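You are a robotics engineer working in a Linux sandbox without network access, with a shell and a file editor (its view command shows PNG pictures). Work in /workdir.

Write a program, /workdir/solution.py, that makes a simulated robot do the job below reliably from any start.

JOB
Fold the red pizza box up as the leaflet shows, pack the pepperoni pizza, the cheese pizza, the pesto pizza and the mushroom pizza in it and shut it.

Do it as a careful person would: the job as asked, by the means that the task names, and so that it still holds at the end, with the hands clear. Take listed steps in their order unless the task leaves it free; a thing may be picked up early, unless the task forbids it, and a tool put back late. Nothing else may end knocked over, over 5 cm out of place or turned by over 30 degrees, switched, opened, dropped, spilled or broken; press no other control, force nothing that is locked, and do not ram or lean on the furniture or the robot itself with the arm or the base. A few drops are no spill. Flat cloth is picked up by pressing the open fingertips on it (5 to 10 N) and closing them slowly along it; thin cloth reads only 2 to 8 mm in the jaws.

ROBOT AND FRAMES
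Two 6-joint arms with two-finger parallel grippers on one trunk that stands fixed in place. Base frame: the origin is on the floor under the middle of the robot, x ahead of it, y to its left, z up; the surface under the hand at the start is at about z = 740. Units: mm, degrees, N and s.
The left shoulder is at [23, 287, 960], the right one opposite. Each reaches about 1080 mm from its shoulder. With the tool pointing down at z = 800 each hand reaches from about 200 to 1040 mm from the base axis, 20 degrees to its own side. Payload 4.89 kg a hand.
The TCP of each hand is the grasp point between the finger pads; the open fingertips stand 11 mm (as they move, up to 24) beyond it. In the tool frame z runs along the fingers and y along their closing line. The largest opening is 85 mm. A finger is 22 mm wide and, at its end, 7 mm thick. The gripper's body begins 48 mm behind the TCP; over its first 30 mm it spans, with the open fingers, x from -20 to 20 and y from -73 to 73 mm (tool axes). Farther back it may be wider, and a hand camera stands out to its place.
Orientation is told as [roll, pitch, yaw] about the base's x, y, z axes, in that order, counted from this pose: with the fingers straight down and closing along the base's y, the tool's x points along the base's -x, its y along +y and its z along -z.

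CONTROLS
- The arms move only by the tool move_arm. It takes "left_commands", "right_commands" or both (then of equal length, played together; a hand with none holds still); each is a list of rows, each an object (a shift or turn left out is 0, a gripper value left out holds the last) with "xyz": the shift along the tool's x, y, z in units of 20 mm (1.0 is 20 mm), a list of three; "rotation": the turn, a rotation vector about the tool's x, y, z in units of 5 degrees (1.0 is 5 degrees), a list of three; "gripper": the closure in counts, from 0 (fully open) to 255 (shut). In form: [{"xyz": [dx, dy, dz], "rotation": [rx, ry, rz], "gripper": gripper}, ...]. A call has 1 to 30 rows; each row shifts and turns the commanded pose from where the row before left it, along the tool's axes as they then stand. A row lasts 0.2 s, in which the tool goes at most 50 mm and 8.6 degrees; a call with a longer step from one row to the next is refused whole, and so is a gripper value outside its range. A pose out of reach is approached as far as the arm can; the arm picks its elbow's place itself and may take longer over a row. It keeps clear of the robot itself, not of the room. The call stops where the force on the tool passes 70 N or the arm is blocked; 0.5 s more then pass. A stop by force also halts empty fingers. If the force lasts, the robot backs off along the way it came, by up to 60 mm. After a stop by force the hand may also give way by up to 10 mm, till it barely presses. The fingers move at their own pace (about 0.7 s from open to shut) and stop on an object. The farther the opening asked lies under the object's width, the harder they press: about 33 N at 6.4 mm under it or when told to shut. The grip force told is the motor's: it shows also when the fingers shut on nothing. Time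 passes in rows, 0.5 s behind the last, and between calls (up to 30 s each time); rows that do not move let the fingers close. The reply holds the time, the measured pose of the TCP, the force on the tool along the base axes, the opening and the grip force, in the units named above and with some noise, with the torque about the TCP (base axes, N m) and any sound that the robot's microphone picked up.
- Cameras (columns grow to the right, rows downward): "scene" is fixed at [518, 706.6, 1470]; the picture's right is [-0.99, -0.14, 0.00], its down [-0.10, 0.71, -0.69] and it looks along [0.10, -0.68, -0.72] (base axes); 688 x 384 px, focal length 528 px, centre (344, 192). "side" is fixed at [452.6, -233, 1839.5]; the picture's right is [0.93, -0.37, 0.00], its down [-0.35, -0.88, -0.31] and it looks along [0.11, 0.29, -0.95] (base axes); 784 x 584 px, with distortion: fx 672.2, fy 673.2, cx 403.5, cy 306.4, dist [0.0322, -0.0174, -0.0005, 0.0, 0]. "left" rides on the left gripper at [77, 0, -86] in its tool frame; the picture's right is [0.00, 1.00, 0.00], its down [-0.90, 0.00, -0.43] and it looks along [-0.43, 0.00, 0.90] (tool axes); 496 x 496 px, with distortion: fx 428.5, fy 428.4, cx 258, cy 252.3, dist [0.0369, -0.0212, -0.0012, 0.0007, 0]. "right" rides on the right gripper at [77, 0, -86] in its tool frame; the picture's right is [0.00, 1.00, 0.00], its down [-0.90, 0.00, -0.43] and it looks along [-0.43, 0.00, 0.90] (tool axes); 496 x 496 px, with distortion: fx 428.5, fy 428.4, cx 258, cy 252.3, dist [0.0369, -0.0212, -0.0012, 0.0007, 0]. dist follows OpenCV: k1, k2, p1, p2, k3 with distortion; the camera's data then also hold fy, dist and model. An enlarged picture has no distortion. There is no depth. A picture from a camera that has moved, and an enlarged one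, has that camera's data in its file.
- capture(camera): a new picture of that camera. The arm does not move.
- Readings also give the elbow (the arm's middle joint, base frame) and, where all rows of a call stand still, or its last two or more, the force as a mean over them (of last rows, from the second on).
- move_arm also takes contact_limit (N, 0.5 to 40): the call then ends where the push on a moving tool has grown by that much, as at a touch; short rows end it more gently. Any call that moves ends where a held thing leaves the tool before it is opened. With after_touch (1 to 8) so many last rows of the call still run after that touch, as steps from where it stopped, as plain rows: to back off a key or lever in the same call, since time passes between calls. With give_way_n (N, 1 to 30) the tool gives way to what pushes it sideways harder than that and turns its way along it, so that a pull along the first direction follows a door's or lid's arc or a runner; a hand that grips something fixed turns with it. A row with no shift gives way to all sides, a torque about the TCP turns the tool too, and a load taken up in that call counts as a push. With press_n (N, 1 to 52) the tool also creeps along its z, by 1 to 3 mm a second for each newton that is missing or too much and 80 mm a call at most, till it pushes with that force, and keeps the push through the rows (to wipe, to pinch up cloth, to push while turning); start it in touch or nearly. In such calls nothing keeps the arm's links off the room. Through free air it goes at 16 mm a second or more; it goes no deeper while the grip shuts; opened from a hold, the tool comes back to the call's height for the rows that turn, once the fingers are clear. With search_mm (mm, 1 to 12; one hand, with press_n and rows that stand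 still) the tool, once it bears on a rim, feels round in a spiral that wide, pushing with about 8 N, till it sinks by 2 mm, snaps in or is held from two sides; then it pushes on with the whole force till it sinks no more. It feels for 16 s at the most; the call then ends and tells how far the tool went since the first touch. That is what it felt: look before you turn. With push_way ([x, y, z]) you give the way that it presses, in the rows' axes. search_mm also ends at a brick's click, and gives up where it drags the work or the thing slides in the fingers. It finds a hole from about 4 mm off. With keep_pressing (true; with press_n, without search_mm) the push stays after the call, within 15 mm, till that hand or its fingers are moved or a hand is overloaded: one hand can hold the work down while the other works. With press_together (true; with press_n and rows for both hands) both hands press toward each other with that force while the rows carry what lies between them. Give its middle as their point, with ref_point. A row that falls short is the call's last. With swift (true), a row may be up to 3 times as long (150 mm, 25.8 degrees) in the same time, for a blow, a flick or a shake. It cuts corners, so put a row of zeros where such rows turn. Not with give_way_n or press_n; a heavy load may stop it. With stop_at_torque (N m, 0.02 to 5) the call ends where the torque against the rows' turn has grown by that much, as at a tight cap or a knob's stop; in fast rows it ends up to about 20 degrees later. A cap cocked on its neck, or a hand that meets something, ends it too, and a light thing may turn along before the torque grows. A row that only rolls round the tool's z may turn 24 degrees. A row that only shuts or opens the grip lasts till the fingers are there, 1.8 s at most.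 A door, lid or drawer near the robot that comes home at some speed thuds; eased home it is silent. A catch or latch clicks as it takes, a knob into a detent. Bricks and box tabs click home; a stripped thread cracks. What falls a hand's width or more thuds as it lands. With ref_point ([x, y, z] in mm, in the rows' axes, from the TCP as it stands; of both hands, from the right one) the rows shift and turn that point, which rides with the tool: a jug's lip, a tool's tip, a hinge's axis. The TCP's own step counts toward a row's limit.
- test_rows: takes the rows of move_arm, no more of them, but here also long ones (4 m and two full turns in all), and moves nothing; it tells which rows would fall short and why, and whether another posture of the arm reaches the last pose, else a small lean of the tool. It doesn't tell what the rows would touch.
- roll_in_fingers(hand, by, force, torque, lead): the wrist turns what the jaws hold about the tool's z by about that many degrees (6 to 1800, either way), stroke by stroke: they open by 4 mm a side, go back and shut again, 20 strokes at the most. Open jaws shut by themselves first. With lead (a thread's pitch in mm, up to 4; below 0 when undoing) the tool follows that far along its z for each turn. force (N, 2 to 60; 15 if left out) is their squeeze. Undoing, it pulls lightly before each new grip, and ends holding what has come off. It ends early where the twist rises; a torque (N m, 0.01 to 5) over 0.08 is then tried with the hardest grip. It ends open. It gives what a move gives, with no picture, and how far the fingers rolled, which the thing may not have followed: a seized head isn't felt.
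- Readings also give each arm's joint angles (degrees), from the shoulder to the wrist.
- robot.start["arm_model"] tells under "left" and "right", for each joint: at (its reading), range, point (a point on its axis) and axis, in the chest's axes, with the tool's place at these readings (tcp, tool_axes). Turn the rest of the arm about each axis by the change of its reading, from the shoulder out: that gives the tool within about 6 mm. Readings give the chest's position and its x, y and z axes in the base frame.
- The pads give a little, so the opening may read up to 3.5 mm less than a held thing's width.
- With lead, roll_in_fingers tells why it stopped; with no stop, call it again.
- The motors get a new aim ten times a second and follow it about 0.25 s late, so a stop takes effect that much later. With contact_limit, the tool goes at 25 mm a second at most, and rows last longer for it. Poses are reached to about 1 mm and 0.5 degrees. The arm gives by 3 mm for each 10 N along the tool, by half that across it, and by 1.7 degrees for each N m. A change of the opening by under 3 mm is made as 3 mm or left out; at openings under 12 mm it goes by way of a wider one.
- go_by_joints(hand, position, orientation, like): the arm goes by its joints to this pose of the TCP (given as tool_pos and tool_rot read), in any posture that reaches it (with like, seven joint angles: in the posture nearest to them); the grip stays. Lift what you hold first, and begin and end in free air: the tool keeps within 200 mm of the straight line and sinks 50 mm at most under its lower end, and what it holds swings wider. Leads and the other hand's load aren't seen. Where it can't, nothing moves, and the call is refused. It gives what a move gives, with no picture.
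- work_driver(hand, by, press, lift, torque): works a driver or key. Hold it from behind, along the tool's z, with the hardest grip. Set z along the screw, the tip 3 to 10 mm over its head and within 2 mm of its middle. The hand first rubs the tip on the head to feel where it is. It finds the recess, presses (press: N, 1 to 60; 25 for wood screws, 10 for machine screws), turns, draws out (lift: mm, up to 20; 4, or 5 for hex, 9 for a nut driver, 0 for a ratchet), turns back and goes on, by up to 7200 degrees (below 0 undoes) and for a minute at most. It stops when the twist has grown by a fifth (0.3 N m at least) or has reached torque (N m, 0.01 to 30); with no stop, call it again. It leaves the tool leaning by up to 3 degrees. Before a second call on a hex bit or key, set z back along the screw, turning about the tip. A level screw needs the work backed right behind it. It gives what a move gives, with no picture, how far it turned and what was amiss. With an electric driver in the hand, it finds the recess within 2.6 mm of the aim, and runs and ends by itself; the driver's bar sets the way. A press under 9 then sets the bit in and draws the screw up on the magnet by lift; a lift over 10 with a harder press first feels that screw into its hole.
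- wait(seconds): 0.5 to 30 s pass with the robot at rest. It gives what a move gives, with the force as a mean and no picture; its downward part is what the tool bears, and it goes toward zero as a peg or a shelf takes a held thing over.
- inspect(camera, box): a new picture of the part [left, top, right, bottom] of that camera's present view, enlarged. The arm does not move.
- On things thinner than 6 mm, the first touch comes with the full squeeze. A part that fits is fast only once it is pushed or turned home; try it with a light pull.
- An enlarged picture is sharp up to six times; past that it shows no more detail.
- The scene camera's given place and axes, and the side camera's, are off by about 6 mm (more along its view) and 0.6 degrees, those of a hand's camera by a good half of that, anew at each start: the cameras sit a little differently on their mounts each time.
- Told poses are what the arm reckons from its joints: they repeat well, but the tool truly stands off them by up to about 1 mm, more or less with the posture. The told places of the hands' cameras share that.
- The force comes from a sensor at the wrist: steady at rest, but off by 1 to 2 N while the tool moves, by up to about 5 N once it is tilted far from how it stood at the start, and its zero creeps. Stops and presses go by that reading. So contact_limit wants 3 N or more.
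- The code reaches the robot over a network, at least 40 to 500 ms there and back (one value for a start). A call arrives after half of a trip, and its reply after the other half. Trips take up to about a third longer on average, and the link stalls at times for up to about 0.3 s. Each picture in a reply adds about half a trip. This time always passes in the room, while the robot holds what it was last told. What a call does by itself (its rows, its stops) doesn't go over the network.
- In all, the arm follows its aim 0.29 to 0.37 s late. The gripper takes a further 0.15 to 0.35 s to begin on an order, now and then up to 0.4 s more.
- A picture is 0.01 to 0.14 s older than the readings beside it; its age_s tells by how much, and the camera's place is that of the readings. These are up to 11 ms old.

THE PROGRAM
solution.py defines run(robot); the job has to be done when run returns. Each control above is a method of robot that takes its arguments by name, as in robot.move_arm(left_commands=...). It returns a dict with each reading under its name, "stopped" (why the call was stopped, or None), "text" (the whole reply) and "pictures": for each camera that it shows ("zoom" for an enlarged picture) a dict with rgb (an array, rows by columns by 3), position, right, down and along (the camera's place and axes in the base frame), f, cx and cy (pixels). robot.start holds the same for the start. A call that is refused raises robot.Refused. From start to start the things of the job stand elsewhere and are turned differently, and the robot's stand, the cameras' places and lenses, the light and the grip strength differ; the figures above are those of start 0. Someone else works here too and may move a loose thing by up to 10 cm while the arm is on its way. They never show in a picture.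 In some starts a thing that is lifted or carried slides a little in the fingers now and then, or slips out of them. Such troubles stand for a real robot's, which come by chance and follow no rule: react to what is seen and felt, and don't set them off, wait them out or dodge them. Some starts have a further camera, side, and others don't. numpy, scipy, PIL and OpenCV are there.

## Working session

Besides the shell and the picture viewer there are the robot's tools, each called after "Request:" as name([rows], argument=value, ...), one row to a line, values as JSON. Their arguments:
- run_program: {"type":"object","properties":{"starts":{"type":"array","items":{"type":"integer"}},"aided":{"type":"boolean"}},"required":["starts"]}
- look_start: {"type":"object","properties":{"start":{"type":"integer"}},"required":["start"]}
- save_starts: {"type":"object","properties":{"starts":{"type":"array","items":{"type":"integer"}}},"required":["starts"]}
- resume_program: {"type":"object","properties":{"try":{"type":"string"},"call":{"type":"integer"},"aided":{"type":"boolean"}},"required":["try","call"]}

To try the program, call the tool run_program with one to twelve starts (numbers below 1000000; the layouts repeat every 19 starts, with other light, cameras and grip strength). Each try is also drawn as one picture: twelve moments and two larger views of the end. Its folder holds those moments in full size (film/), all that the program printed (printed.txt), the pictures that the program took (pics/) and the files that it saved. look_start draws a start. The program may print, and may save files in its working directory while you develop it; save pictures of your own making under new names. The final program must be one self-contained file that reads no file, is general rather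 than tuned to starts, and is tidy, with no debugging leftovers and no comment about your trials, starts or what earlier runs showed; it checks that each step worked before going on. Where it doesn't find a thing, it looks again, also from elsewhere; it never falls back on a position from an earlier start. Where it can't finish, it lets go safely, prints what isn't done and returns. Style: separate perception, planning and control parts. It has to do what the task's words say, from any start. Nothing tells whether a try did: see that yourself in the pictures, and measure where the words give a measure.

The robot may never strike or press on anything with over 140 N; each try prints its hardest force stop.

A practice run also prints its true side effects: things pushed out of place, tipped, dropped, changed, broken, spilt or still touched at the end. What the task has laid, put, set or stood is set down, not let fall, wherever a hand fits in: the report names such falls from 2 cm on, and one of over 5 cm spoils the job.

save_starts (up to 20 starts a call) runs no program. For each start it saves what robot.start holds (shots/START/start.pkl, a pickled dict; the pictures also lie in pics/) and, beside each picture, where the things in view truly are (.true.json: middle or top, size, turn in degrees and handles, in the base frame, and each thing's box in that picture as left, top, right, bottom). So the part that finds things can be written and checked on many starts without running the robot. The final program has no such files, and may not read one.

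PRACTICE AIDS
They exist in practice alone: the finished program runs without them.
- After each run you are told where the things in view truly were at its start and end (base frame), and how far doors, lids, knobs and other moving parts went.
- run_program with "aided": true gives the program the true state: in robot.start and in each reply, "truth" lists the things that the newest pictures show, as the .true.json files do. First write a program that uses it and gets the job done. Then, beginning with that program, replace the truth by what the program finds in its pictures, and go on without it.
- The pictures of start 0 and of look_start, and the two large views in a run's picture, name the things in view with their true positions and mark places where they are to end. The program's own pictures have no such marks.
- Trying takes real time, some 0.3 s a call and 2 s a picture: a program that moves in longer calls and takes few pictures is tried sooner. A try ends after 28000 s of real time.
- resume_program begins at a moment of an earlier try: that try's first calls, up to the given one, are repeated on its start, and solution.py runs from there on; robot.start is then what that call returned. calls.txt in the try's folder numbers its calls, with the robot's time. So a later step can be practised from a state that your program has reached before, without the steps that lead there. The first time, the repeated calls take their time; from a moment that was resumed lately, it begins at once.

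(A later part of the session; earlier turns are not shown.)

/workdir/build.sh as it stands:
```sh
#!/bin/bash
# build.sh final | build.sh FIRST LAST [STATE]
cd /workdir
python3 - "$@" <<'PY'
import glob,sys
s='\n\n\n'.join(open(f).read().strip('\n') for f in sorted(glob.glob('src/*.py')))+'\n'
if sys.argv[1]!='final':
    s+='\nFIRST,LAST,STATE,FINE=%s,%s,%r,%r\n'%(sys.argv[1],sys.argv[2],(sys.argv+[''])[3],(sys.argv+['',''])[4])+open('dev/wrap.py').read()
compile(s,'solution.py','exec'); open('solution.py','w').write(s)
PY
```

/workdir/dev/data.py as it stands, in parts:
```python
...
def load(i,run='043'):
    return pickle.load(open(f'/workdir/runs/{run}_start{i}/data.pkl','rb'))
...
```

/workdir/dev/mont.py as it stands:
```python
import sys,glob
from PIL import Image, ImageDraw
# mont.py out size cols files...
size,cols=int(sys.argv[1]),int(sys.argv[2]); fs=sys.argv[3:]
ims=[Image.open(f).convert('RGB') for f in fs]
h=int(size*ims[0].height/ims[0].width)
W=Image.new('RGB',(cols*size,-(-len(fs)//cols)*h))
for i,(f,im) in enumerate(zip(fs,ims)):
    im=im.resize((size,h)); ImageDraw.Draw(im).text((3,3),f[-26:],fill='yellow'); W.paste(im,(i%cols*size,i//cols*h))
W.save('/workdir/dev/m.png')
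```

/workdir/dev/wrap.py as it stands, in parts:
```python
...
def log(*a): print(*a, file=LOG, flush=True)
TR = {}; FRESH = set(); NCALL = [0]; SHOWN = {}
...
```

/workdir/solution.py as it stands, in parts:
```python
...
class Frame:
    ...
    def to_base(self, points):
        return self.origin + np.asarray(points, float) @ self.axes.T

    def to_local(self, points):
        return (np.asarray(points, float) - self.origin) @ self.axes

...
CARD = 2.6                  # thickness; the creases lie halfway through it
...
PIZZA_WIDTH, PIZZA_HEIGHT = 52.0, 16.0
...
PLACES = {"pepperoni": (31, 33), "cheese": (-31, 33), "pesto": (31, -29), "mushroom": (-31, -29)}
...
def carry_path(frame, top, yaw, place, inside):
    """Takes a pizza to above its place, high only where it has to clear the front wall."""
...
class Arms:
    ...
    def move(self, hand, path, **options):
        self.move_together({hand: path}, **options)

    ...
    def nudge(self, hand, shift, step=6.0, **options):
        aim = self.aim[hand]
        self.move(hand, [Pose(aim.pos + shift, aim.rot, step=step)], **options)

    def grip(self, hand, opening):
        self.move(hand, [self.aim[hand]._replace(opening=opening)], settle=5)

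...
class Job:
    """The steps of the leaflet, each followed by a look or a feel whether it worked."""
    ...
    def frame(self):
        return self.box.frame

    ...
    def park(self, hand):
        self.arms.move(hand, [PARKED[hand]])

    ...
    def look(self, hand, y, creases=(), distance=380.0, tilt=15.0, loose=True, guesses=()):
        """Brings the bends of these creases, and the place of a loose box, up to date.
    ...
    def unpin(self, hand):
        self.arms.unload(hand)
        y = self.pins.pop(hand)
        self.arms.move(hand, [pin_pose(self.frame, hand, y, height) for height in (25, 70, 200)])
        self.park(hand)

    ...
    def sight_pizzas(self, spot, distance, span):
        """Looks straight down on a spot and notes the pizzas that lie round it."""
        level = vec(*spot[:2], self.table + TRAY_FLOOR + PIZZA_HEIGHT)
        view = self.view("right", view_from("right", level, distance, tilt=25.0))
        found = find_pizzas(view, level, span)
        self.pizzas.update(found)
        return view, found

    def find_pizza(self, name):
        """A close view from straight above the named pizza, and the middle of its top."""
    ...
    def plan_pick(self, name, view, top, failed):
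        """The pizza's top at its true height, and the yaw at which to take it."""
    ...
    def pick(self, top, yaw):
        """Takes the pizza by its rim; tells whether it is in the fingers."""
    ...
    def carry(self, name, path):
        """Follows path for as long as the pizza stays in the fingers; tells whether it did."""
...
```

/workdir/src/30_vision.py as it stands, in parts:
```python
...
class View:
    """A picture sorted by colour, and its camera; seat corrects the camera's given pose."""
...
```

```bash
cd /workdir && sed -n 280,320p runs/068_start211/calls.txt | tr '\n' ';'; ls runs/068_start211/pics | tail -40 | tr '\n' ' '; python3 dev/mont.py 330 4 $(ls runs/068_start211/pics/*.png | tail -12)
```

```text
280 747.0 s move_arm;281 747.0 s capture;282 750.4 s move_arm;283 750.4 s capture;284 753.1 s move_arm;285 753.2 s capture;286 756.2 s move_arm;287 758.8 s move_arm;288 761.1 s move_arm;289 763.3 s move_arm;290 764.4 s move_arm;291 768.2 s move_arm;292 769.0 s move_arm;293 770.8 s move_arm;294 772.6 s move_arm;295 775.1 s move_arm;296 775.1 s capture;297 777.2 s move_arm;298 777.2 s capture;299 778.8 s move_arm;300 778.9 s capture;301 782.1 s move_arm;302 782.1 s capture;303 784.9 s move_arm;304 785.0 s capture;305 788.3 s move_arm;306 788.4 s capture;307 790.9 s move_arm;308 791.0 s capture;309 794.5 s move_arm;310 794.6 s capture;311 797.0 s move_arm;312 797.0 s capture;313 800.4 s move_arm;314 800.5 s capture;315 802.0 s move_arm;316 803.2 s move_arm;281_left.json 281_left.png 283_left.json 283_left.png 294_left.json 294_left.png 308_left.json 308_left.png 318_left.json 318_left.png 324_right.json 324_right.png 326_right.json 326_right.png 328_right.json 328_right.png 331_right.json 331_right.png 333_right.json 333_right.png 344_right.json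 344_right.png 346_right.json 346_right.png 348_right.json 348_right.png 350_right.json 350_right.png 352_right.json 352_right.png 354_right.json 354_right.png 357_right.json 357_right.png 359_right.json 359_right.png 361_right.json 361_right.png 363_right.json 363_right.png 
```

View /workdir/dev/m.png

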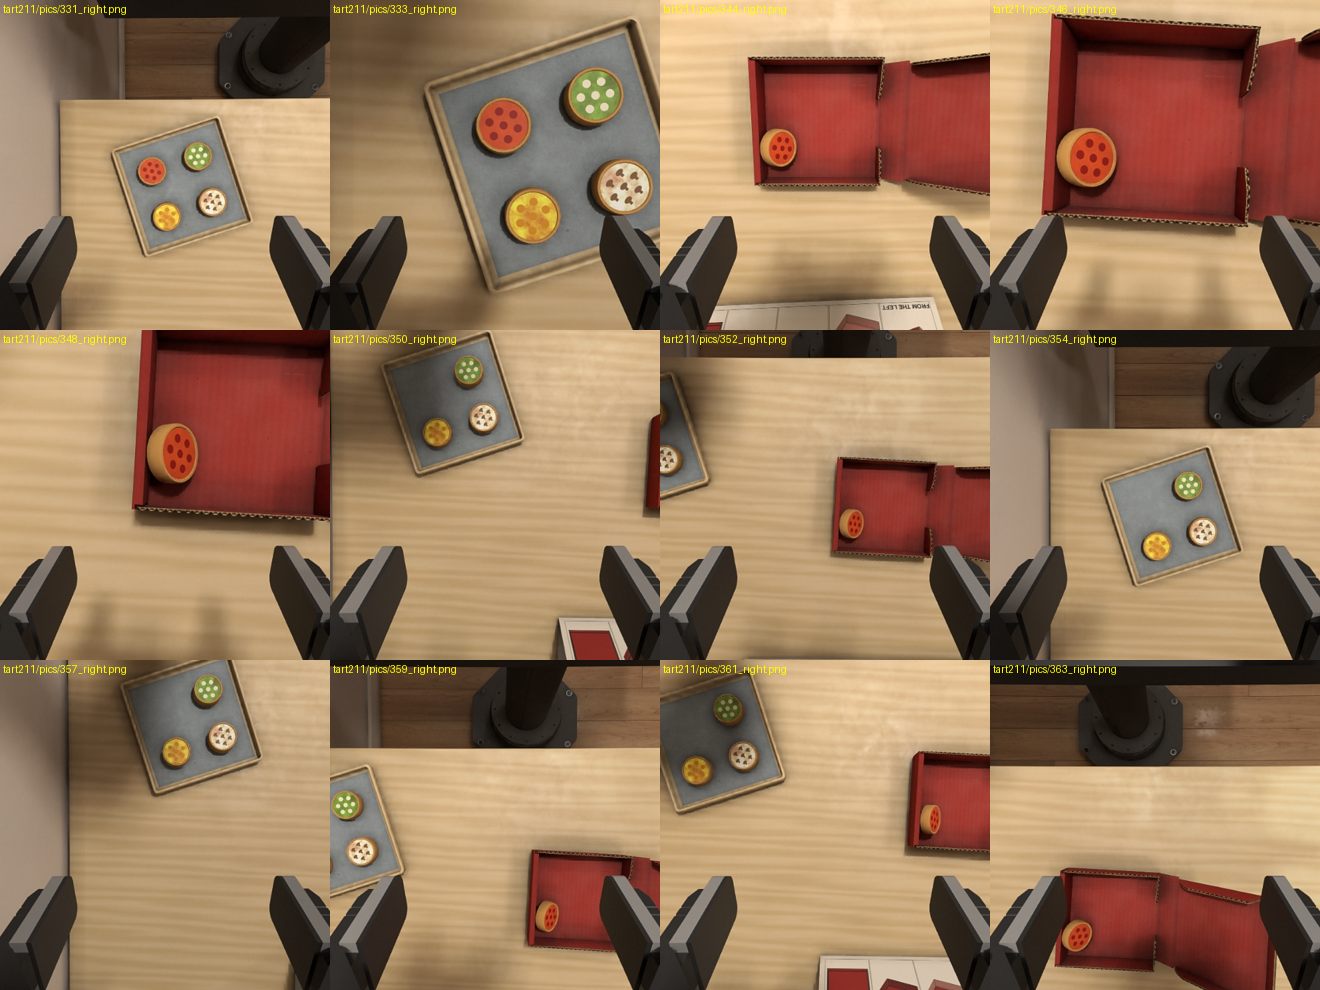

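```bash
cd /workdir && cp solution.py dev/solution_068.py && cp -r src dev/src_068 && grep -H "^STEP 9" runs/066_*/log.txt | cut -c1-110; cat dev/ed.py; cat dev/mont.py; python3 - <<'E'
import json
print([t for t in json.load(open('/workdir/shots/100/pics/000_side.true.json')) if 'pepperoni' in str(t)][:1] if __import__('os').path.exists('/workdir/shots/100/pics/000_side.true.json') else __import__('os').listdir('/workdir/shots/100/pics'))
E
```

```text
runs/066_start10/log.txt:STEP 9 packing the pizzas call 268 t 832.4 [566.4  92.6 740. ] 0.3 {'ls': 89, 'bw': 4
runs/066_start12/log.txt:STEP 9 packing the pizzas call 332 t 969.3 [589.4  39.6 740. ] -1.0 {'bw': 40, 'lbe':
runs/066_start15/log.txt:STEP 9 packing the pizzas call 278 t 852.2 [590.4  40.4 740. ] 0.3 {'rs': 89, 'bw': 4
runs/066_start17/log.txt:STEP 9 packing the pizzas call 275 t 781.7 [592.6  39.8 740. ] -0.5 {'lbe': 88, 'lw':
runs/066_start18/log.txt:STEP 9 packing the pizzas call 265 t 803.0 [590.8  39.8 740. ] -0.7 {'ls': 89, 'lbe':
runs/066_start9/log.txt:STEP 9 packing the pizzas call 296 t 787.6 [587.6  60.4 740. ] -1.0 {'lw': 98, 'flap':
def sub(f, a, b, n=1):
    s=open(f).read(); assert s.count(a)>=1, (f,a); assert n!=1 or s.count(a)==1, (f,a,s.count(a)); open(f,'w').write(s.replace(a,b))
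def between(f, a, b, new):
    s=open(f).read(); i=s.index(a); j=s.index(b,i) if b else len(s); open(f,'w').write(s[:i]+new+s[j:])
G='src/10_geometry.py'; M='src/20_model.py'; C='src/50_control.py'; V='src/30_vision.py'; P='src/40_planning.py'; J='src/60_job.py'; W='dev/wrap.py'
import sys,glob
from PIL import Image, ImageDraw
# mont.py out size cols files...
size,cols=int(sys.argv[1]),int(sys.argv[2]); fs=sys.argv[3:]
ims=[Image.open(f).convert('RGB') for f in fs]
h=int(size*ims[0].height/ims[0].width)
W=Image.new('RGB',(cols*size,-(-len(fs)//cols)*h))
for i,(f,im) in enumerate(zip(fs,ims)):
    im=im.resize((size,h)); ImageDraw.Draw(im).text((3,3),f[-26:],fill='yellow'); W.paste(im,(i%cols*size,i//cols*h))
W.save('/workdir/dev/m.png')
[]
```

```bash
cd /workdir && cat > dev/x_drop.py <<'E'

def pack(self):
    import json
    self.park("left"); self.unpin("right"); arms=self.arms
    for i,(name,(x,y)) in enumerate(zip(PLACES, DROPS)):
        self.look("right", 20, [], 420.0)
        view, top = self.find_pizza(name)
        top, yaw = self.plan_pick(name, view, top, [])
        if not self.pick(top, yaw): log('nopick'); continue
        place = self.frame.to_base((x, y, CARD + PIZZA_HEIGHT))
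        path = carry_path(self.frame, top, yaw, place, False)
        if not self.carry(name, path): log('slip'); continue
        arms.grip("right", 55.0)
        arms.nudge("right", 70*Z, 20)
        arms.move("right", [arms.aim['right']._replace(opening=85)])
        self.sight_pizzas(place, 260., 130.)
        log('DROP', name, x, y, [(n[:4], self.frame.to_local(t['centre'])) for n,t in TR.items() if n.endswith(' pizza')], TR[name+' pizza'])
Job.pack = pack
E
./build.sh 9 9 066_start18; echo "DROPS=((40,-72),(-40,-78),(40,-94),(-40,-88))" >> solution.py; cat dev/x_drop.py >> solution.py
```

```text
(no output)
```

Request:
resume_program(try="066_start18", call=265, aided=true)

```text
start 18: the program ran to its end; ended at 993 s after 76 calls; force stops 0; side effects: pepperoni pizza was let fall 4 cm into its place; pesto pizza was let fall 4 cm into its place; mushroom pizza was let fall 3 cm into its place; picture: runs/069_start18/film.png
truly, at the start (base frame, mm): red pizza box middle [593.0, -28.0, 741.0], turned -29.0 degrees; pepperoni pizza middle [722.0, -379.0, 753.0], turned 104.0 degrees; red pizza box inside top [593.0, -27.0, 743.0], turned -29.0 degrees; cheese pizza middle [701.0, -294.0, 753.0], turned 144.0 degrees; pesto pizza middle [636.0, -400.0, 753.0], turned -176.0 degrees; mushroom pizza middle [615.0, -315.0, 753.0], turned -136.0 degrees; red pizza box left side middle [504.0, 22.0, 741.0], turned to 0.0 degrees (shut 90.0, open 0.0); red pizza box left back ear middle [556.0, 115.0, 741.0], turned to 0.0 degrees (shut 90.0, open 0.0); red pizza box back wall middle [645.0, 65.0, 741.0], turned to -0.0 degrees (shut 90.0, open 0.0); red pizza box front wall middle [540.0, -122.0, 741.0], turned to -0.0 degrees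 (shut 90.0, open 0.0); red pizza box left front ear middle [450.0, -73.0, 741.0], turned to -0.0 degrees (shut 90.0, open 0.0); red pizza box right side middle [682.0, -78.0, 741.0], turned to 0.0 degrees (shut 90.0, open 0.0); red pizza box wall top middle [528.0, -142.0, 741.0], turned to -0.0 degrees (shut 90.0, open 0.0); red pizza box right back ear middle [734.0, 15.0, 741.0], turned to 0.0 degrees (shut 90.0, open 0.0); red pizza box inner wall middle [517.0, -163.0, 741.0], turned to 0.0 degrees (shut 90.0, open 0.0); red pizza box left lid wing middle [616.0, 202.0, 741.0], turned to 0.0 degrees (shut 90.0, open 0.0)
truly, at the end (base frame, mm): red pizza box middle [589.0, 34.0, 741.0], turned -1.0 degrees; pepperoni pizza middle [628.0, 9.0, 751.0], turned -108.0 degrees; red pizza box inside top [589.0, 36.0, 743.0], turned -1.0 degrees; cheese pizza middle [548.0, -107.0, 748.0], turned 163.0 degrees; pesto pizza middle [627.0, -95.0, 748.0], turned 135.0 degrees; mushroom pizza middle [547.0, -77.0, 765.0], turned 138.0 degrees; red pizza box wall top middle [588.0, -50.0, 783.0], turned to 90.6 degrees (shut 90.0, open 0.0); red pizza box right front ear middle [644.0, -51.0, 762.0], turned to 89.5 degrees (shut 90.0, open 0.0); red pizza box inner wall middle [588.0, -46.0, 762.0], turned to 88.4 degrees (shut 90.0, open 0.0); red pizza box front wall middle [588.0, -53.0, 762.0], turned to 89.3 degrees (shut 90.0, open 0.0); red pizza box left front ear middle [531.0, -49.0, 762.0], turned to 89.5 degrees (shut 90.0, open 0.0); red pizza box right side middle [671.0, 32.0, 762.0], turned to 89.1 degrees (shut 90.0, open 0.0); red pizza box lid flap middle [593.0, 275.0, 889.0], turned to 56.0 degrees (shut 90.0, open 0.0); red pizza box left side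 middle [507.0, 35.0, 762.0], turned to 89.1 degrees (shut 90.0, open 0.0); red pizza box right back ear middle [649.0, 116.0, 762.0], turned to 89.2 degrees (shut 90.0, open 0.0); red pizza box right lid wing middle [669.0, 205.0, 834.0], turned to 91.3 degrees (shut 90.0, open 0.0)
truly, parts that move: red pizza box left side turns from 90 (shut) to 0 (open) degrees: 0 at the start, 0 to 146.3 on the way, 89.1 at the end; red pizza box left back ear turns from 90 (shut) to 0 (open) degrees: 0 at the start, -27.9 to 152.8 on the way, 90.3 at the end; red pizza box back wall turns from 90 (shut) to 0 (open) degrees: -0 at the start, -0 to 90.6 on the way, 40.7 at the end; red pizza box front wall turns from 90 (shut) to 0 (open) degrees: -0 at the start, -0 to 90.7 on the way, 89.3 at the end; red pizza box left front ear turns from 90 (shut) to 0 (open) degrees: -0 at the start, -27.9 to 153.5 on the way, 89.5 at the end; red pizza box right side turns from 90 (shut) to 0 (open) degrees: 0 at the start, 0 to 144.4 on the way, 89.1 at the end; red pizza box wall top turns from 90 (shut) to 0 (open) degrees: -0 at the start, -0 to 97.9 on the way, 90.6 at the end; red pizza box right back ear turns from 90 (shut) to 0 (open) degrees: 0 at the start, -23.6 to 150.7 on the way, 89.2 at the end
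The box is folded, packed and shut.
```

```bash
cd /workdir && grep DROP runs/069_start18/log.txt | cut -c1-420; python3 dev/mont.py 330 4 $(ls runs/069_start18/pics/*_right.png | tail -12)
```

```text
DROP pepperoni 40 -72 [('pepp', array([ 40.5, -23.3,  11. ])), ('chee', array([ 116.7, -332.3,   13. ])), ('pest', array([  53.2, -439.1,   13. ])), ('mush', array([  31. , -354.4,   13. ]))] {'name': 'pepperoni pizza', 'centre': [629.0, 16.0, 751.0], 'size': [52.0, 52.0, 16.0], 'yaw': -107.0, 'tilt': 180, 'foot_top_z': [743.0, 759.0]}
DROP pesto 40 -94 [('pepp', array([ 40.5, -23.2,  11. ])), ('chee', array([ -38.8, -140.3,    8. ])), ('pest', array([  40.1, -134.2,    8. ])), ('mush', array([  31.2, -354.4,   13. ]))] {'name': 'pesto pizza', 'centre': [627.0, -95.0, 748.0], 'size': [52.0, 52.0, 16.0], 'yaw': 135.0, 'tilt': 180, 'foot_top_z': [740.0, 756.0]}
DROP mushroom -40 -88 [('pepp', array([ 40.5, -23.4,  11. ])), ('chee', array([ -38.9, -140.5,    8. ])), ('pest', array([  40. , -134.4,    8. ])), ('mush', array([ -39.3, -111.5,   25. ]))] {'name': 'mushroom pizza', 'centre': [548.0, -71.0, 765.0], 'size': [52.0, 52.0, 16.0], 'yaw': 139.0, 'tilt': 129, 'foot_top_z': [732.0, 799.0]}
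```

View /workdir/dev/m.png

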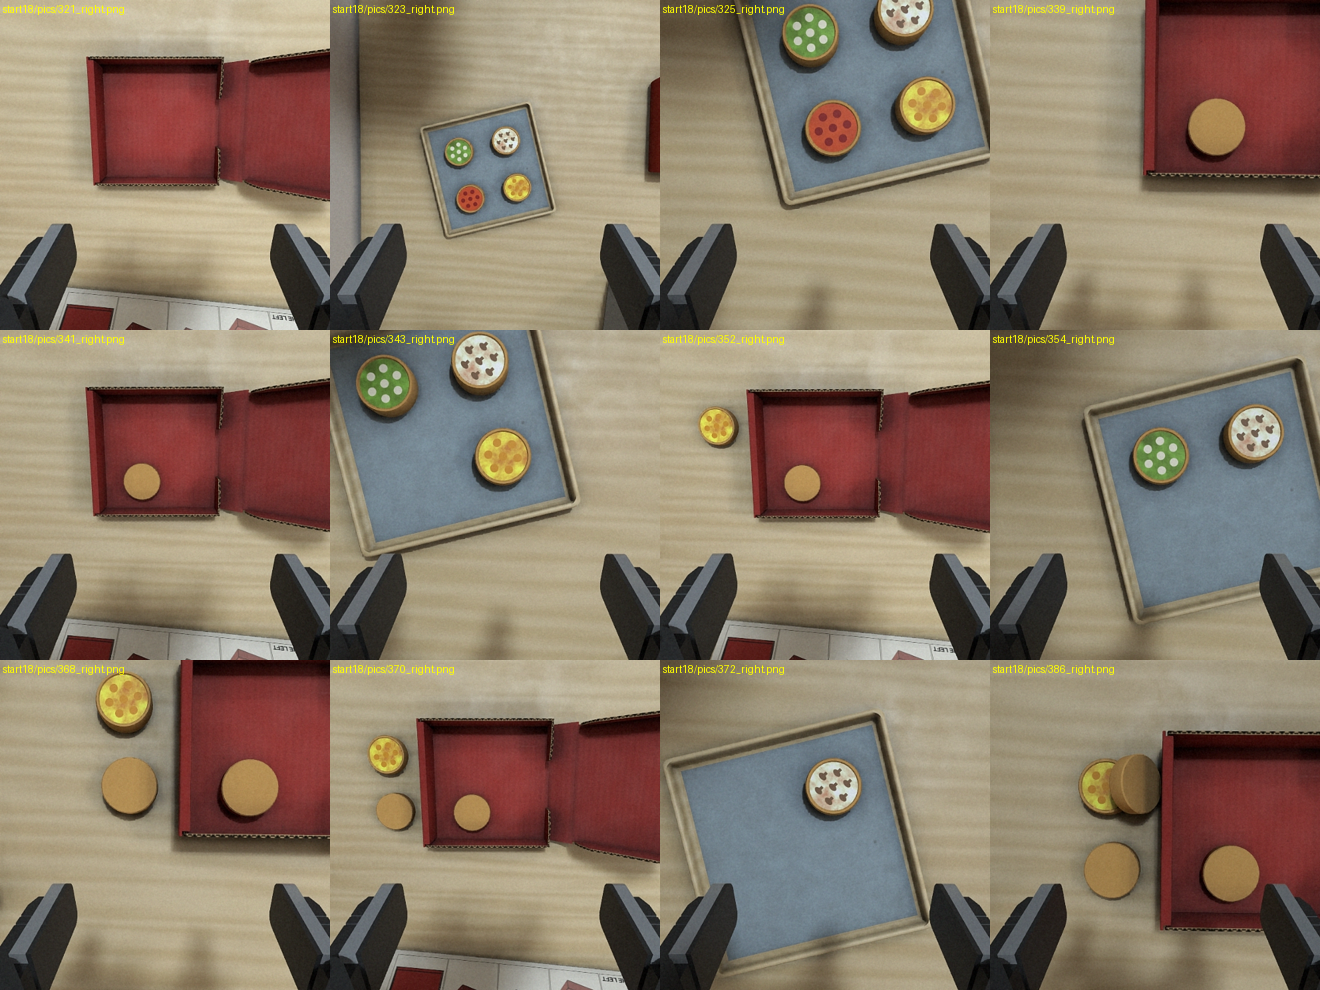

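```bash
cd /workdir && for d in runs/06[1-9]_*; do n=$(python3 - "$d" <<'E'
import sys,os,re
fs=sorted(f for f in os.listdir(sys.argv[1]+'/pics') if f.endswith('.png'))
fs=sorted(fs,key=lambda f:int(f.split('_')[0]))
k=0
for f in reversed(fs):
    if 'right' in f: k+=1
    else: break
print(k)
E
); echo "$d $n $(grep -c 'left the tool' $d/log.txt 2>/dev/null)"; done | column -c 200; grep -h -B2 -A1 "left the tool" runs/06*/log.txt | cut -c1-170 | head -50
```

```text
   163 lock_front_wall r [  2.8 -54.1  41. ] [-0.5 -3.2  2. ] 70.9 1.3 {'fw': 86} box [-2.1 -0.1] 0.2
   164 lock_front_wall r [  2.7 -71.3  41. ] [-1.7 -2.8  2.4] 36.8 1.5 {'rfe': 90, 'fw': 88, 'lfe': 90} box [-2.1 -0.1] 0.2
   # stopped in row 8 (right hand): the held thing left the tool; the commanded pose is now the measured one
   166 lock_front_wall r [  2.9 -75.3  12.6] [ 2.7 -2.4  2.7] 26.0 2.6 {'rs': 90, 'wt': 96, 'ls': 90, 'iw': 54} box [-2.1 -0.1] 0.2
--
   151 lock_front_wall r [  1.5 -53.8  39.5] [-0.4 -4.8 -2. ] 71.2 1.2 {'fw': 85} box [0.1 0.1] -0.2
   152 lock_front_wall r [  1.3 -71.   39.7] [-0.5 -2.7 -2.2] 37.6 0.8 {'fw': 87, 'rfe': 89} box [0.1 0.3] -0.0
   # stopped in row 9 (right hand): the held thing left the tool; the commanded pose is now the measured one
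   153 lock_front_wall r [  1.7 -75.3  10.7] [-0.7 -0.9  5.4] 25.6 2.2 {'rs': 90, 'ls': 90, 'fw': 89, 'iw': 55, 'wt': 97} box [-0.1  0.3] -0.0
--
   244 fold_wing l [ 92.5 210.8 104.7] [-0.3  0.4 -2.2] 72.0 0.0  box [ 0.1 -0.3] 0.1
   245 fold_wing l [ 92.2 188.3 128.6] [-0.1  0.4 -2. ] 72.0 0.0 {'bw': 47, 'lid': 0} box [ 0.1 -0.3] 0.1
   # stopped in row 30 (left hand): the held thing left the tool; the commanded pose is now the measured one
   246 fold_wing l [ 74.6 197.  129.8] [ 4.7  0.8 -1.8] 23.1 5.4 {'rw': 128} box [-0.6  0.4] 1.1
   247 fold_wing l [ 73.6 200.4 126.6] [ 2.   0.6 -2.1] 16.8 7.7 {'lid': -2, 'rw': 142} box [-0.3  0.4] 1.2
   # stopped in row 1 (left hand): the held thing left the tool; the commanded pose is now the measured one
   249 fold_wing l [ 73.8 199.7 126.5] [ 2.2  0.8 -2. ] 12.3 7.6 {'bw': 48, 'rw': 156} box [-0.3  0.4] 1.2
--
   171 lock_front_wall r [ -1.3 -55.8  40.2] [-0.6 -1.9  0.6] 70.7 1.6 {'fw': 83} box [-0.9  1. ] 0.1
   172 lock_front_wall r [ -1.3 -72.7  40.2] [-0.8 -0.6  1.6] 37.5 0.5 {'fw': 85, 'rfe': 90} box [-0.9  1. ] 0.1
   # stopped in row 9 (right hand): the held thing left the tool; the commanded pose is now the measured one
   173 lock_front_wall r [ -1.7 -76.2   9.8] [0.2 1.6 3.6] 25.9 1.6 {'ls': 89, 'fw': 88, 'wt': 91, 'rs': 89, 'iw': 62} box [-0.9  1. ] 0.1
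--
   265 fold_wing l [ 91.2 220.   99.8] [ 0.2 -5.3 -0.3] 72.4 0.0  box [-0.2 -1.1] -0.1
   266 fold_wing l [ 91.1 197.8 124.9] [ 0.6 -4.9 -0. ] 72.4 0.1 {'bw': 44} box [-0.2 -1.1] -0.1
   # stopped in row 24 (left hand): the held thing left the tool; the commanded pose is now the measured one
   268 fold_wing l [ 75.2 204.6 126.5] [ 5.8 -2.2  2.7] 21.6 2.7 {'rw': 128} box [-0.8 -0.9] 1.1
--
   164 lock_front_wall r [  0.5 -54.5  40. ] [ 1.  -4.8  0.6] 70.5 1.7 {'fw': 85} box [-0.2  0.9] -0.1
   165 lock_front_wall r [  0.5 -71.7  39.2] [ 1.4 -2.6  0.3] 36.9 0.3 {'fw': 87} box [-0.2  0.9] -0.1
   # stopped in row 8 (right hand): the held thing left the tool; the commanded pose is now the measured one
   167 lock_front_wall r [  0.6 -76.4  10.2] [-0.9  1.8  1.8] 25.2 1.6 {'rs': 90, 'ls': 90, 'wt': 97, 'iw': 57} box [-0.2  0.9] -0.1
--
   235 fold_wing l [-91.9 190.3 127.9] [-0.5 -1.1  1.2] 72.3 0.0 {'bw': 46, 'lid': 0} box [-2.   0.3] -0.4
   236 fold_wing l [-74.1 199.  129.2] [-6.7 -0.8  2.6] 20.7 0.9 {'lw': 131} box [-1.5  0.6] -1.2
   # stopped in row 3 (left hand): the held thing left the tool; the commanded pose is now the measured one
   238 fold_wing l [-73.1 201.6 126.4] [-4.5  1.3  3.9] 13.5 6.3 {'lid': -3, 'lw': 151} box [-1.5  0.3] -1.2
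--
   265 fold_wing l [-91.8 212.7 105.1] [ 0.9 -1.4  0.1] 72.5 0.1  box [-0.4 -1.2] 0.1
   266 fold_wing l [-92.  190.5 128.7] [ 0.7 -1.2  0.3] 72.5 0.0 {'bw': 46} box [-0.4 -1.4] 0.1
   # stopped in row 24 (left hand): the held thing left the tool; the commanded pose is now the measured one
   268 fold_wing l [-72.8 199.1 130.2] [-4.9  0.5  1.7] 21.6 1.8 {'lw': 131} box [-0.3 -1.4] -0.8
--
   158 lock_front_wall r [  0.6 -54.4  39. ] [ 0.9 -3.8  1.2] 70.5 1.6 {'lfe': 89, 'fw': 86, 'rfe': 89} box [0.3 1.7] -0.2
   159 lock_front_wall r [  0.9 -72.1  39. ] [ 0.6 -1.8  0.3] 37.2 0.3 {'wt': 59} box [0.3 1.7] -0.2
   # stopped in row 9 (right hand): the held thing left the tool; the commanded pose is now the measured one
   160 lock_front_wall r [  1.3 -76.3   9.8] [-0.2 -0.3  5.9] 24.3 2.9 {'ls': 90, 'lfe': 92, 'fw': 90, 'wt': 97, 'iw': 58, 'rs': 90, 'rfe': 92} box [0.3 1.7] -0.2
--
   250 fold_wing l [ 94.  219.1  95.8] [ 0.1 -0.8  0.2] 72.3 0.0  box [-0.1  0.5] 0.2
   251 fold_wing l [ 94.  197.9 120.8] [ 0.6 -0.7 -0. ] 72.3 0.0 {'bw': 43} box [-0.1  0.5] 0.2bash: column: command not found
```

```bash
cd /workdir && python3 - <<'E'
import sys,os,glob
for d in sorted(glob.glob('runs/06[1-9]_*')):
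    if not os.path.isdir(d+'/pics'): continue
    fs=sorted((f for f in os.listdir(d+'/pics') if f.endswith('.png')),key=lambda f:int(f.split('_')[0]))
    k=0
    for f in reversed(fs):
        if 'right' in f: k+=1
        else: break
    print(d[5:],k,end='; ')
E
echo; grep -A3 -B3 "left the tool" runs/069_start18/log.txt | cut -c1-170;  grep -A70 "^STEP 9" runs/066_start15/log.txt | grep -v FIT | cut -c1-150 | head -60
```

```text
061_start10 1; 061_start11 20; 061_start14 20; 061_start16 23; 061_start8 22; 061_start9 0; 064_start9 0; 065_start9 0; 066_start10 20; 066_start12 20; 066_start13 5; 066_start15 25; 066_start17 20; 066_start18 20; 066_start9 23; 067_start105 20; 067_start108 20; 067_start117 20; 067_start120 23; 067_start128 20; 067_start130 23; 068_start209 23; 068_start210 20; 068_start211 15; 068_start213 23; 068_start214 20; 068_start216 22; 068_start217 25; 068_start218 20; 068_start220 23; 068_start221 23; 068_start224 20; 068_start226 20; 069_start18 12; 
   295 pick r [ 113.3 -331.5    4.6] [ 0.6 -0.9 -2.1] 56.4 0.0  che [  1.6  -1.1 -15.6] box [1.6 0.1] 0.1
   296 pick r [ 113.5 -331.5    4.9] [ 0.7 -0.9 -1.9] 51.5 17.1  che [  1.4  -0.1 -15.9] box [1.6 0.1] 0.1
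   297 carry r [ 113.3 -331.8   34.2] [ 0.3 -1.2 -2.7] 51.5 17.0  che [  1.6   0.2 -15.2] box [1.6 0.1] 0.1
   # stopped in row 10 (right hand): the held thing left the tool; the commanded pose is now the measured one
   298 carry r [ -41.9 -139.8   34.1] [ 0.4 -1.1 -2.4] 47.9 0.0  che [  1.6  -0.8 -50.1] box [1.9 0.1] -0.0
   299 carry r [ -42.1 -140.2  104.3] [ 0.5 -0.8 -2.2] 47.9 0.0  box [1.9 0.1] -0.0
slip
STEP 9 packing the pizzas call 278 t 852.2 [590.4  40.4 740. ] 0.3 {'rs': 89, 'bw': 41, 'fw': 89, 'rbe': 89, 'ls': 89, 'rfe': 90, 'wt': 90, 'iw': 89, 
      dev park l [ 0.1 -0.3 -0.7] [-0.01, -0.11, 0.02] 
      dev unload r [ 0.4 -0.5  0.1] [0.32, -0.41, -0.31] 
      dev unpin r [-1.7  0.1 -0.5] [0.32, -0.43, -0.3] 
      dev park r [-4.2  0.3 -1.2] [0.02, -0.48, -0.38] 
      dev view r [-2.2 -0.3  0.1] [0.17, -0.38, -0.27] 
      dev view r [-4.2 -1.4  0.2] [0.35, -0.48, -0.37] 
      dev view r [-2.8 -0.8 -0.2] [0.35, -0.48, -0.37] 
      dev pick r [-2.3  0.7 -0.8] [0.08, -0.37, -0.25] 
   289 pick r [  -2.  -360.3   25.9] [ 0.3 -0.9 -0.9] 67.9 0.0  pep [  2.6  -3.3 -36.9] box [ 0.9 -0.8] 0.2
      dev touch r [-0.  -0.3 -0.3] [0.08, -0.37, -0.25] 
   290 touch r [   0.3 -361.4    4.4] [ 0.1 -0.8 -0.8] 67.9 0.1  pep [  0.3  -2.2 -15.4] box [ 0.9 -0.8] 0.2
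      dev pick r [ 0.1 -0.3 -0.1] [0.08, -0.37, -0.25] 
   291 pick r [   0.4 -361.4    4.6] [ 0.1 -0.7 -0.6] 56.1 0.1  pep [  0.2  -2.2 -15.6] box [ 0.9 -0.8] 0.2
      dev pick r [ 0.1 -0.3 -0. ] [0.08, -0.37, -0.25] 
   292 pick r [   0.4 -361.4    4.7] [ 0.1 -0.7 -0.6] 51.5 17.2  pep [ -0.8  -0.2 -15.7] box [ 0.9 -0.8] 0.2
      dev carry r [-0.1 -0.4 -0.5] [0.08, -0.37, -0.25] 
   293 carry r [   0.2 -361.5   34.2] [-0.1 -0.8 -1. ] 51.5 16.9  pep [ -0.6  -0.1 -15.2] box [ 0.9 -0.8] 0.2
      dev carry r [ 0.7 -0.1  0.3] [0.08, -0.23, -0.45] 
   294 carry r [  30.5 -139.4   34.9] [ 0.  -0.7 -1. ] 51.5 17.1  pep [  0.2  -1.4 -14.9] box [ 0.9 -0.9] 0.2
      dev carry r [ 1.2 -0.5  0.7] [0.15, -0.16, -0.45] 
   295 carry r [  30.9 -139.6   56.3] [-0.3 -0.2 -1.2] 51.5 17.2  pep [ -0.3  -1.1 -15.3] box [ 0.9 -0.9] 0.2
   # stopped in row 7 (right hand): the held thing left the tool; the commanded pose is now the measured one
      dev carry r [0. 0. 0.] [0.0, 0.0, 0.0] 
   296 carry r [32.2 32.7 56.5] [ 0.4 -1.1 -0.9] 46.8 0.1  box [ 0.9 -0.9] 0.2
      dev carry r [-0.4  0.2 -0.1] [0.07, 0.07, -0.0] 
   297 carry r [ 31.7  33.  126.4] [-0.1 -1.  -0.9] 46.8 0.0  box [ 0.9 -0.9] 0.2
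      dev view r [-0.4 -0.1  0.4] [0.11, 0.02, 0.0] 
      dev view r [-0.3  0.3 -0.4] [0.02, 0.02, -0.21] 
      dev view r [-0.1  0.4  0.2] [0.02, 0.02, -0.21] 
      dev pick r [ 0.   0.  -0.4] [-0.1, 0.07, -0.09] 
   304 pick r [ 30.9 -11.3  23.9] [ 0.2 -0.6 -1. ] 67.9 0.1  pep [  0.4  -1.5 -36.9] box [ 1.1 -0.7] 0.2
      dev touch r [-0.4 -0.2  0.4] [-0.1, 0.07, -0.09] 
   305 touch r [ 30.5 -11.5   2.7] [ 0.  -0.6 -0.7] 67.9 0.0  pep [  0.8  -1.3 -15.7] box [ 1.1 -0.7] 0.2
      dev pick r [-0.3 -0.2  0.4] [-0.1, 0.07, -0.09] 
   306 pick r [ 30.6 -11.5   2.7] [ 0.1 -0.8 -0.6] 56.1 0.1  pep [  0.7  -1.3 -15.7] box [ 1.1 -0.7] 0.2
      dev pick r [-0.3 -0.2  0.4] [-0.1, 0.07, -0.09] 
   307 pick r [ 30.6 -11.5   2.7] [ 0.  -0.8 -0.6] 51.1 16.7  pep [  0.7  -0.3 -14.7] box [ 1.1 -0.7] 0.2
   # stopped in row 3 (right hand): the held thing left the tool; the commanded pose is now the measured one
      dev carry r [0. 0. 0.] [0.0, 0.0, 0.0] 
   308 carry r [ 31.1 -11.6  56.7] [ 0.  -0.8 -1.4] 47.7 0.2  pep [  0.3  -0.2 -69.7] box [ 1.1 -0.7] 0.2
      dev carry r [-0.3  0.   0.2] [0.0, 0.0, 0.0] 
   309 carry r [ 30.9 -11.6 126.9] [-0.1 -0.9 -0.8] 47.7 0.0  box [ 1.1 -0.7] 0.2
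      dev view r [ 0.2  0.4 -0.2] [-0.02, 0.2, -0.13] 
      dev view r [-0.2 -0.  -0.3] [0.21, 0.1, 0.13] 
      dev pick r [-0.  -0.3  0.3] [0.06, -0.08, -0.17] 
   314 pick r [ 31.  -10.6  24.5] [ 0.3 -0.8 -0.9] 68.5 0.1  pep [  0.4  -1.2 -37.5] box [ 1.  -0.9] 0.2
      dev touch r [-0.1  0.2 -0.2] [0.06, -0.08, -0.17] 
   315 touch r [ 30.9 -10.1   2.1] [-0.1 -0.7 -0.8] 68.5 0.0  pep [  0.5  -1.7 -15.1] box [ 1.  -0.9] 0.2
      dev pick r [-0.1  0.2 -0.2] [0.06, -0.08, -0.17] 
   316 pick r [ 30.9 -10.1   2.1] [ 0.2 -0.9 -0.9] 56.4 0.1  pep [  0.5  -1.7 -15.1] box [ 1.  -0.9] 0.2
      dev pick r [ 0.   0.2 -0.2] [0.06, -0.08, -0.17] 
   317 pick r [ 31.  -10.1   2.1] [ 0.2 -0.9 -0.9] 51.1 16.3  pep [ -0.6  -0.7 -15.1] box [ 1.  -0.9] 0.2
      dev carry r [ 0.1  0.3 -0.1] [0.06, -0.08, -0.17] 
   318 carry r [ 31.1 -10.   55.6] [ 0.  -0.8 -1.3] 51.1 16.3  pep [ -0.7  -0.8 -14.6] box [ 1.  -0.9] 0.2
      dev carry r [-0.5  0.4 -0.3] [-0.01, -0.01, -0.17] 
   319 carry r [29.7 34.2 55.4] [ 0.2 -0.5 -0.6] 51.1 16.3  pep [ -0.1  -1.  -14.4] box [ 1.  -0.9] 0.2
      dev touch r [ 0.5  0.4 -0.1] [0.06, -0.08, -0.17] 
   320 touch r [30.7 34.2 15.2] [ 0.1 -0.4 -0.7] 51.1 16.5  pep [ -0.1  -1.  -14.2] box [ 1.  -0.9] 0.2
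   # stopped in row 11 (right hand): the force on the tool changed by as much as was asked; the commanded pose now lies on the row's line, as far alon
```

```bash
cd /workdir && cat dev/lib0.py | head -30; cat > dev/t_crust.py <<'E'
import sys,json,glob; sys.path.insert(0,'/workdir/dev')
import numpy as np, cv2
from PIL import Image
exec(open('/workdir/dev/solution_068.py').read())
def load(f):
    j=json.load(open(f[:-4]+'.json')); p={k:(np.array(v) if isinstance(v,list) else v) for k,v in j.items()}; p['rgb']=np.array(Image.open(f).convert('RGB')); return p
if __name__=='__main__':
    fs=sys.argv[1:]; out=[]
    for f in fs:
        v=View(load(f),np.zeros(6))
        im=np.dstack([np.clip(128+v.redness*600,0,255),np.clip(128-v.blueness*800,0,255),np.zeros(v.shape)]).astype(np.uint8)
        m=((v.blueness<-0.06)&(v.redness<0.2)&(v.redness>-0.02)&v.lit)
        out.append(np.vstack([cv2.resize(x,(330,330),interpolation=cv2.INTER_AREA) for x in (load(f)['rgb'],np.dstack([np.clip(60-v.blueness*1000,0,255).astype(np.uint8)]*3),np.dstack([m.astype(np.uint8)*255]*3))]))
    Image.fromarray(np.hstack(out)).save('/workdir/dev/m.png')
E
python3 dev/t_crust.py runs/069_start18/pics/386_right.png runs/068_start211/pics/348_right.png runs/068_start211/pics/333_right.png runs/069_start18/pics/370_right.png
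```

```text
import numpy as np, time
from PIL import Image
from scipy.spatial.transform import Rotation as Rot
R0=np.diag([-1.,1.,-1.])
np.set_printoptions(precision=1,suppress=True,linewidth=200)
LOG=open('log.txt','w')
def log(*a): print(*a,file=LOG,flush=True)
def rz(a): return Rot.from_euler('z',a,degrees=True).as_matrix()
def rx(a): return Rot.from_euler('x',a,degrees=True).as_matrix()
def ry(a): return Rot.from_euler('y',a,degrees=True).as_matrix()
def cs(a): return np.cos(np.radians(a)),np.sin(np.radians(a))
class Rob:
    watch=['']
    def __init__(s,robot):
        s.r=robot; s.last=robot.start; s.truth={}; s.fresh=set(); s.take(robot.start); s.cmd={}; s.cams=dict(robot.start.get('pictures',{}))
        if 'left_tool_pos' not in robot.start: s.take(robot.wait(seconds=0.5))
        for h in('left','right'): s.sync(h)
    def sync(s,h): s.cmd[h]=s.pose(h)
    def take(s,r):
        if 'left_tool_pos' in r: s.last=r
        tr=r.get('truth')
        if tr:
            s.fresh=set()
            for t in tr: s.truth[t['name']]=t; s.fresh.add(t['name'])
        return r
    def pose(s,h):
        return np.array(s.last[h+'_tool_pos'],float), Rot.from_euler('xyz',s.last[h+'_tool_rot'],degrees=True).as_matrix()@R0
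    def force(s,h): return np.array(s.last.get(h+'_mean force',s.last[h+'_force']),float)
    def rows(s,h,wps,step=40,astep=7):
        p,R=s.cmd[h]; out=[]
```

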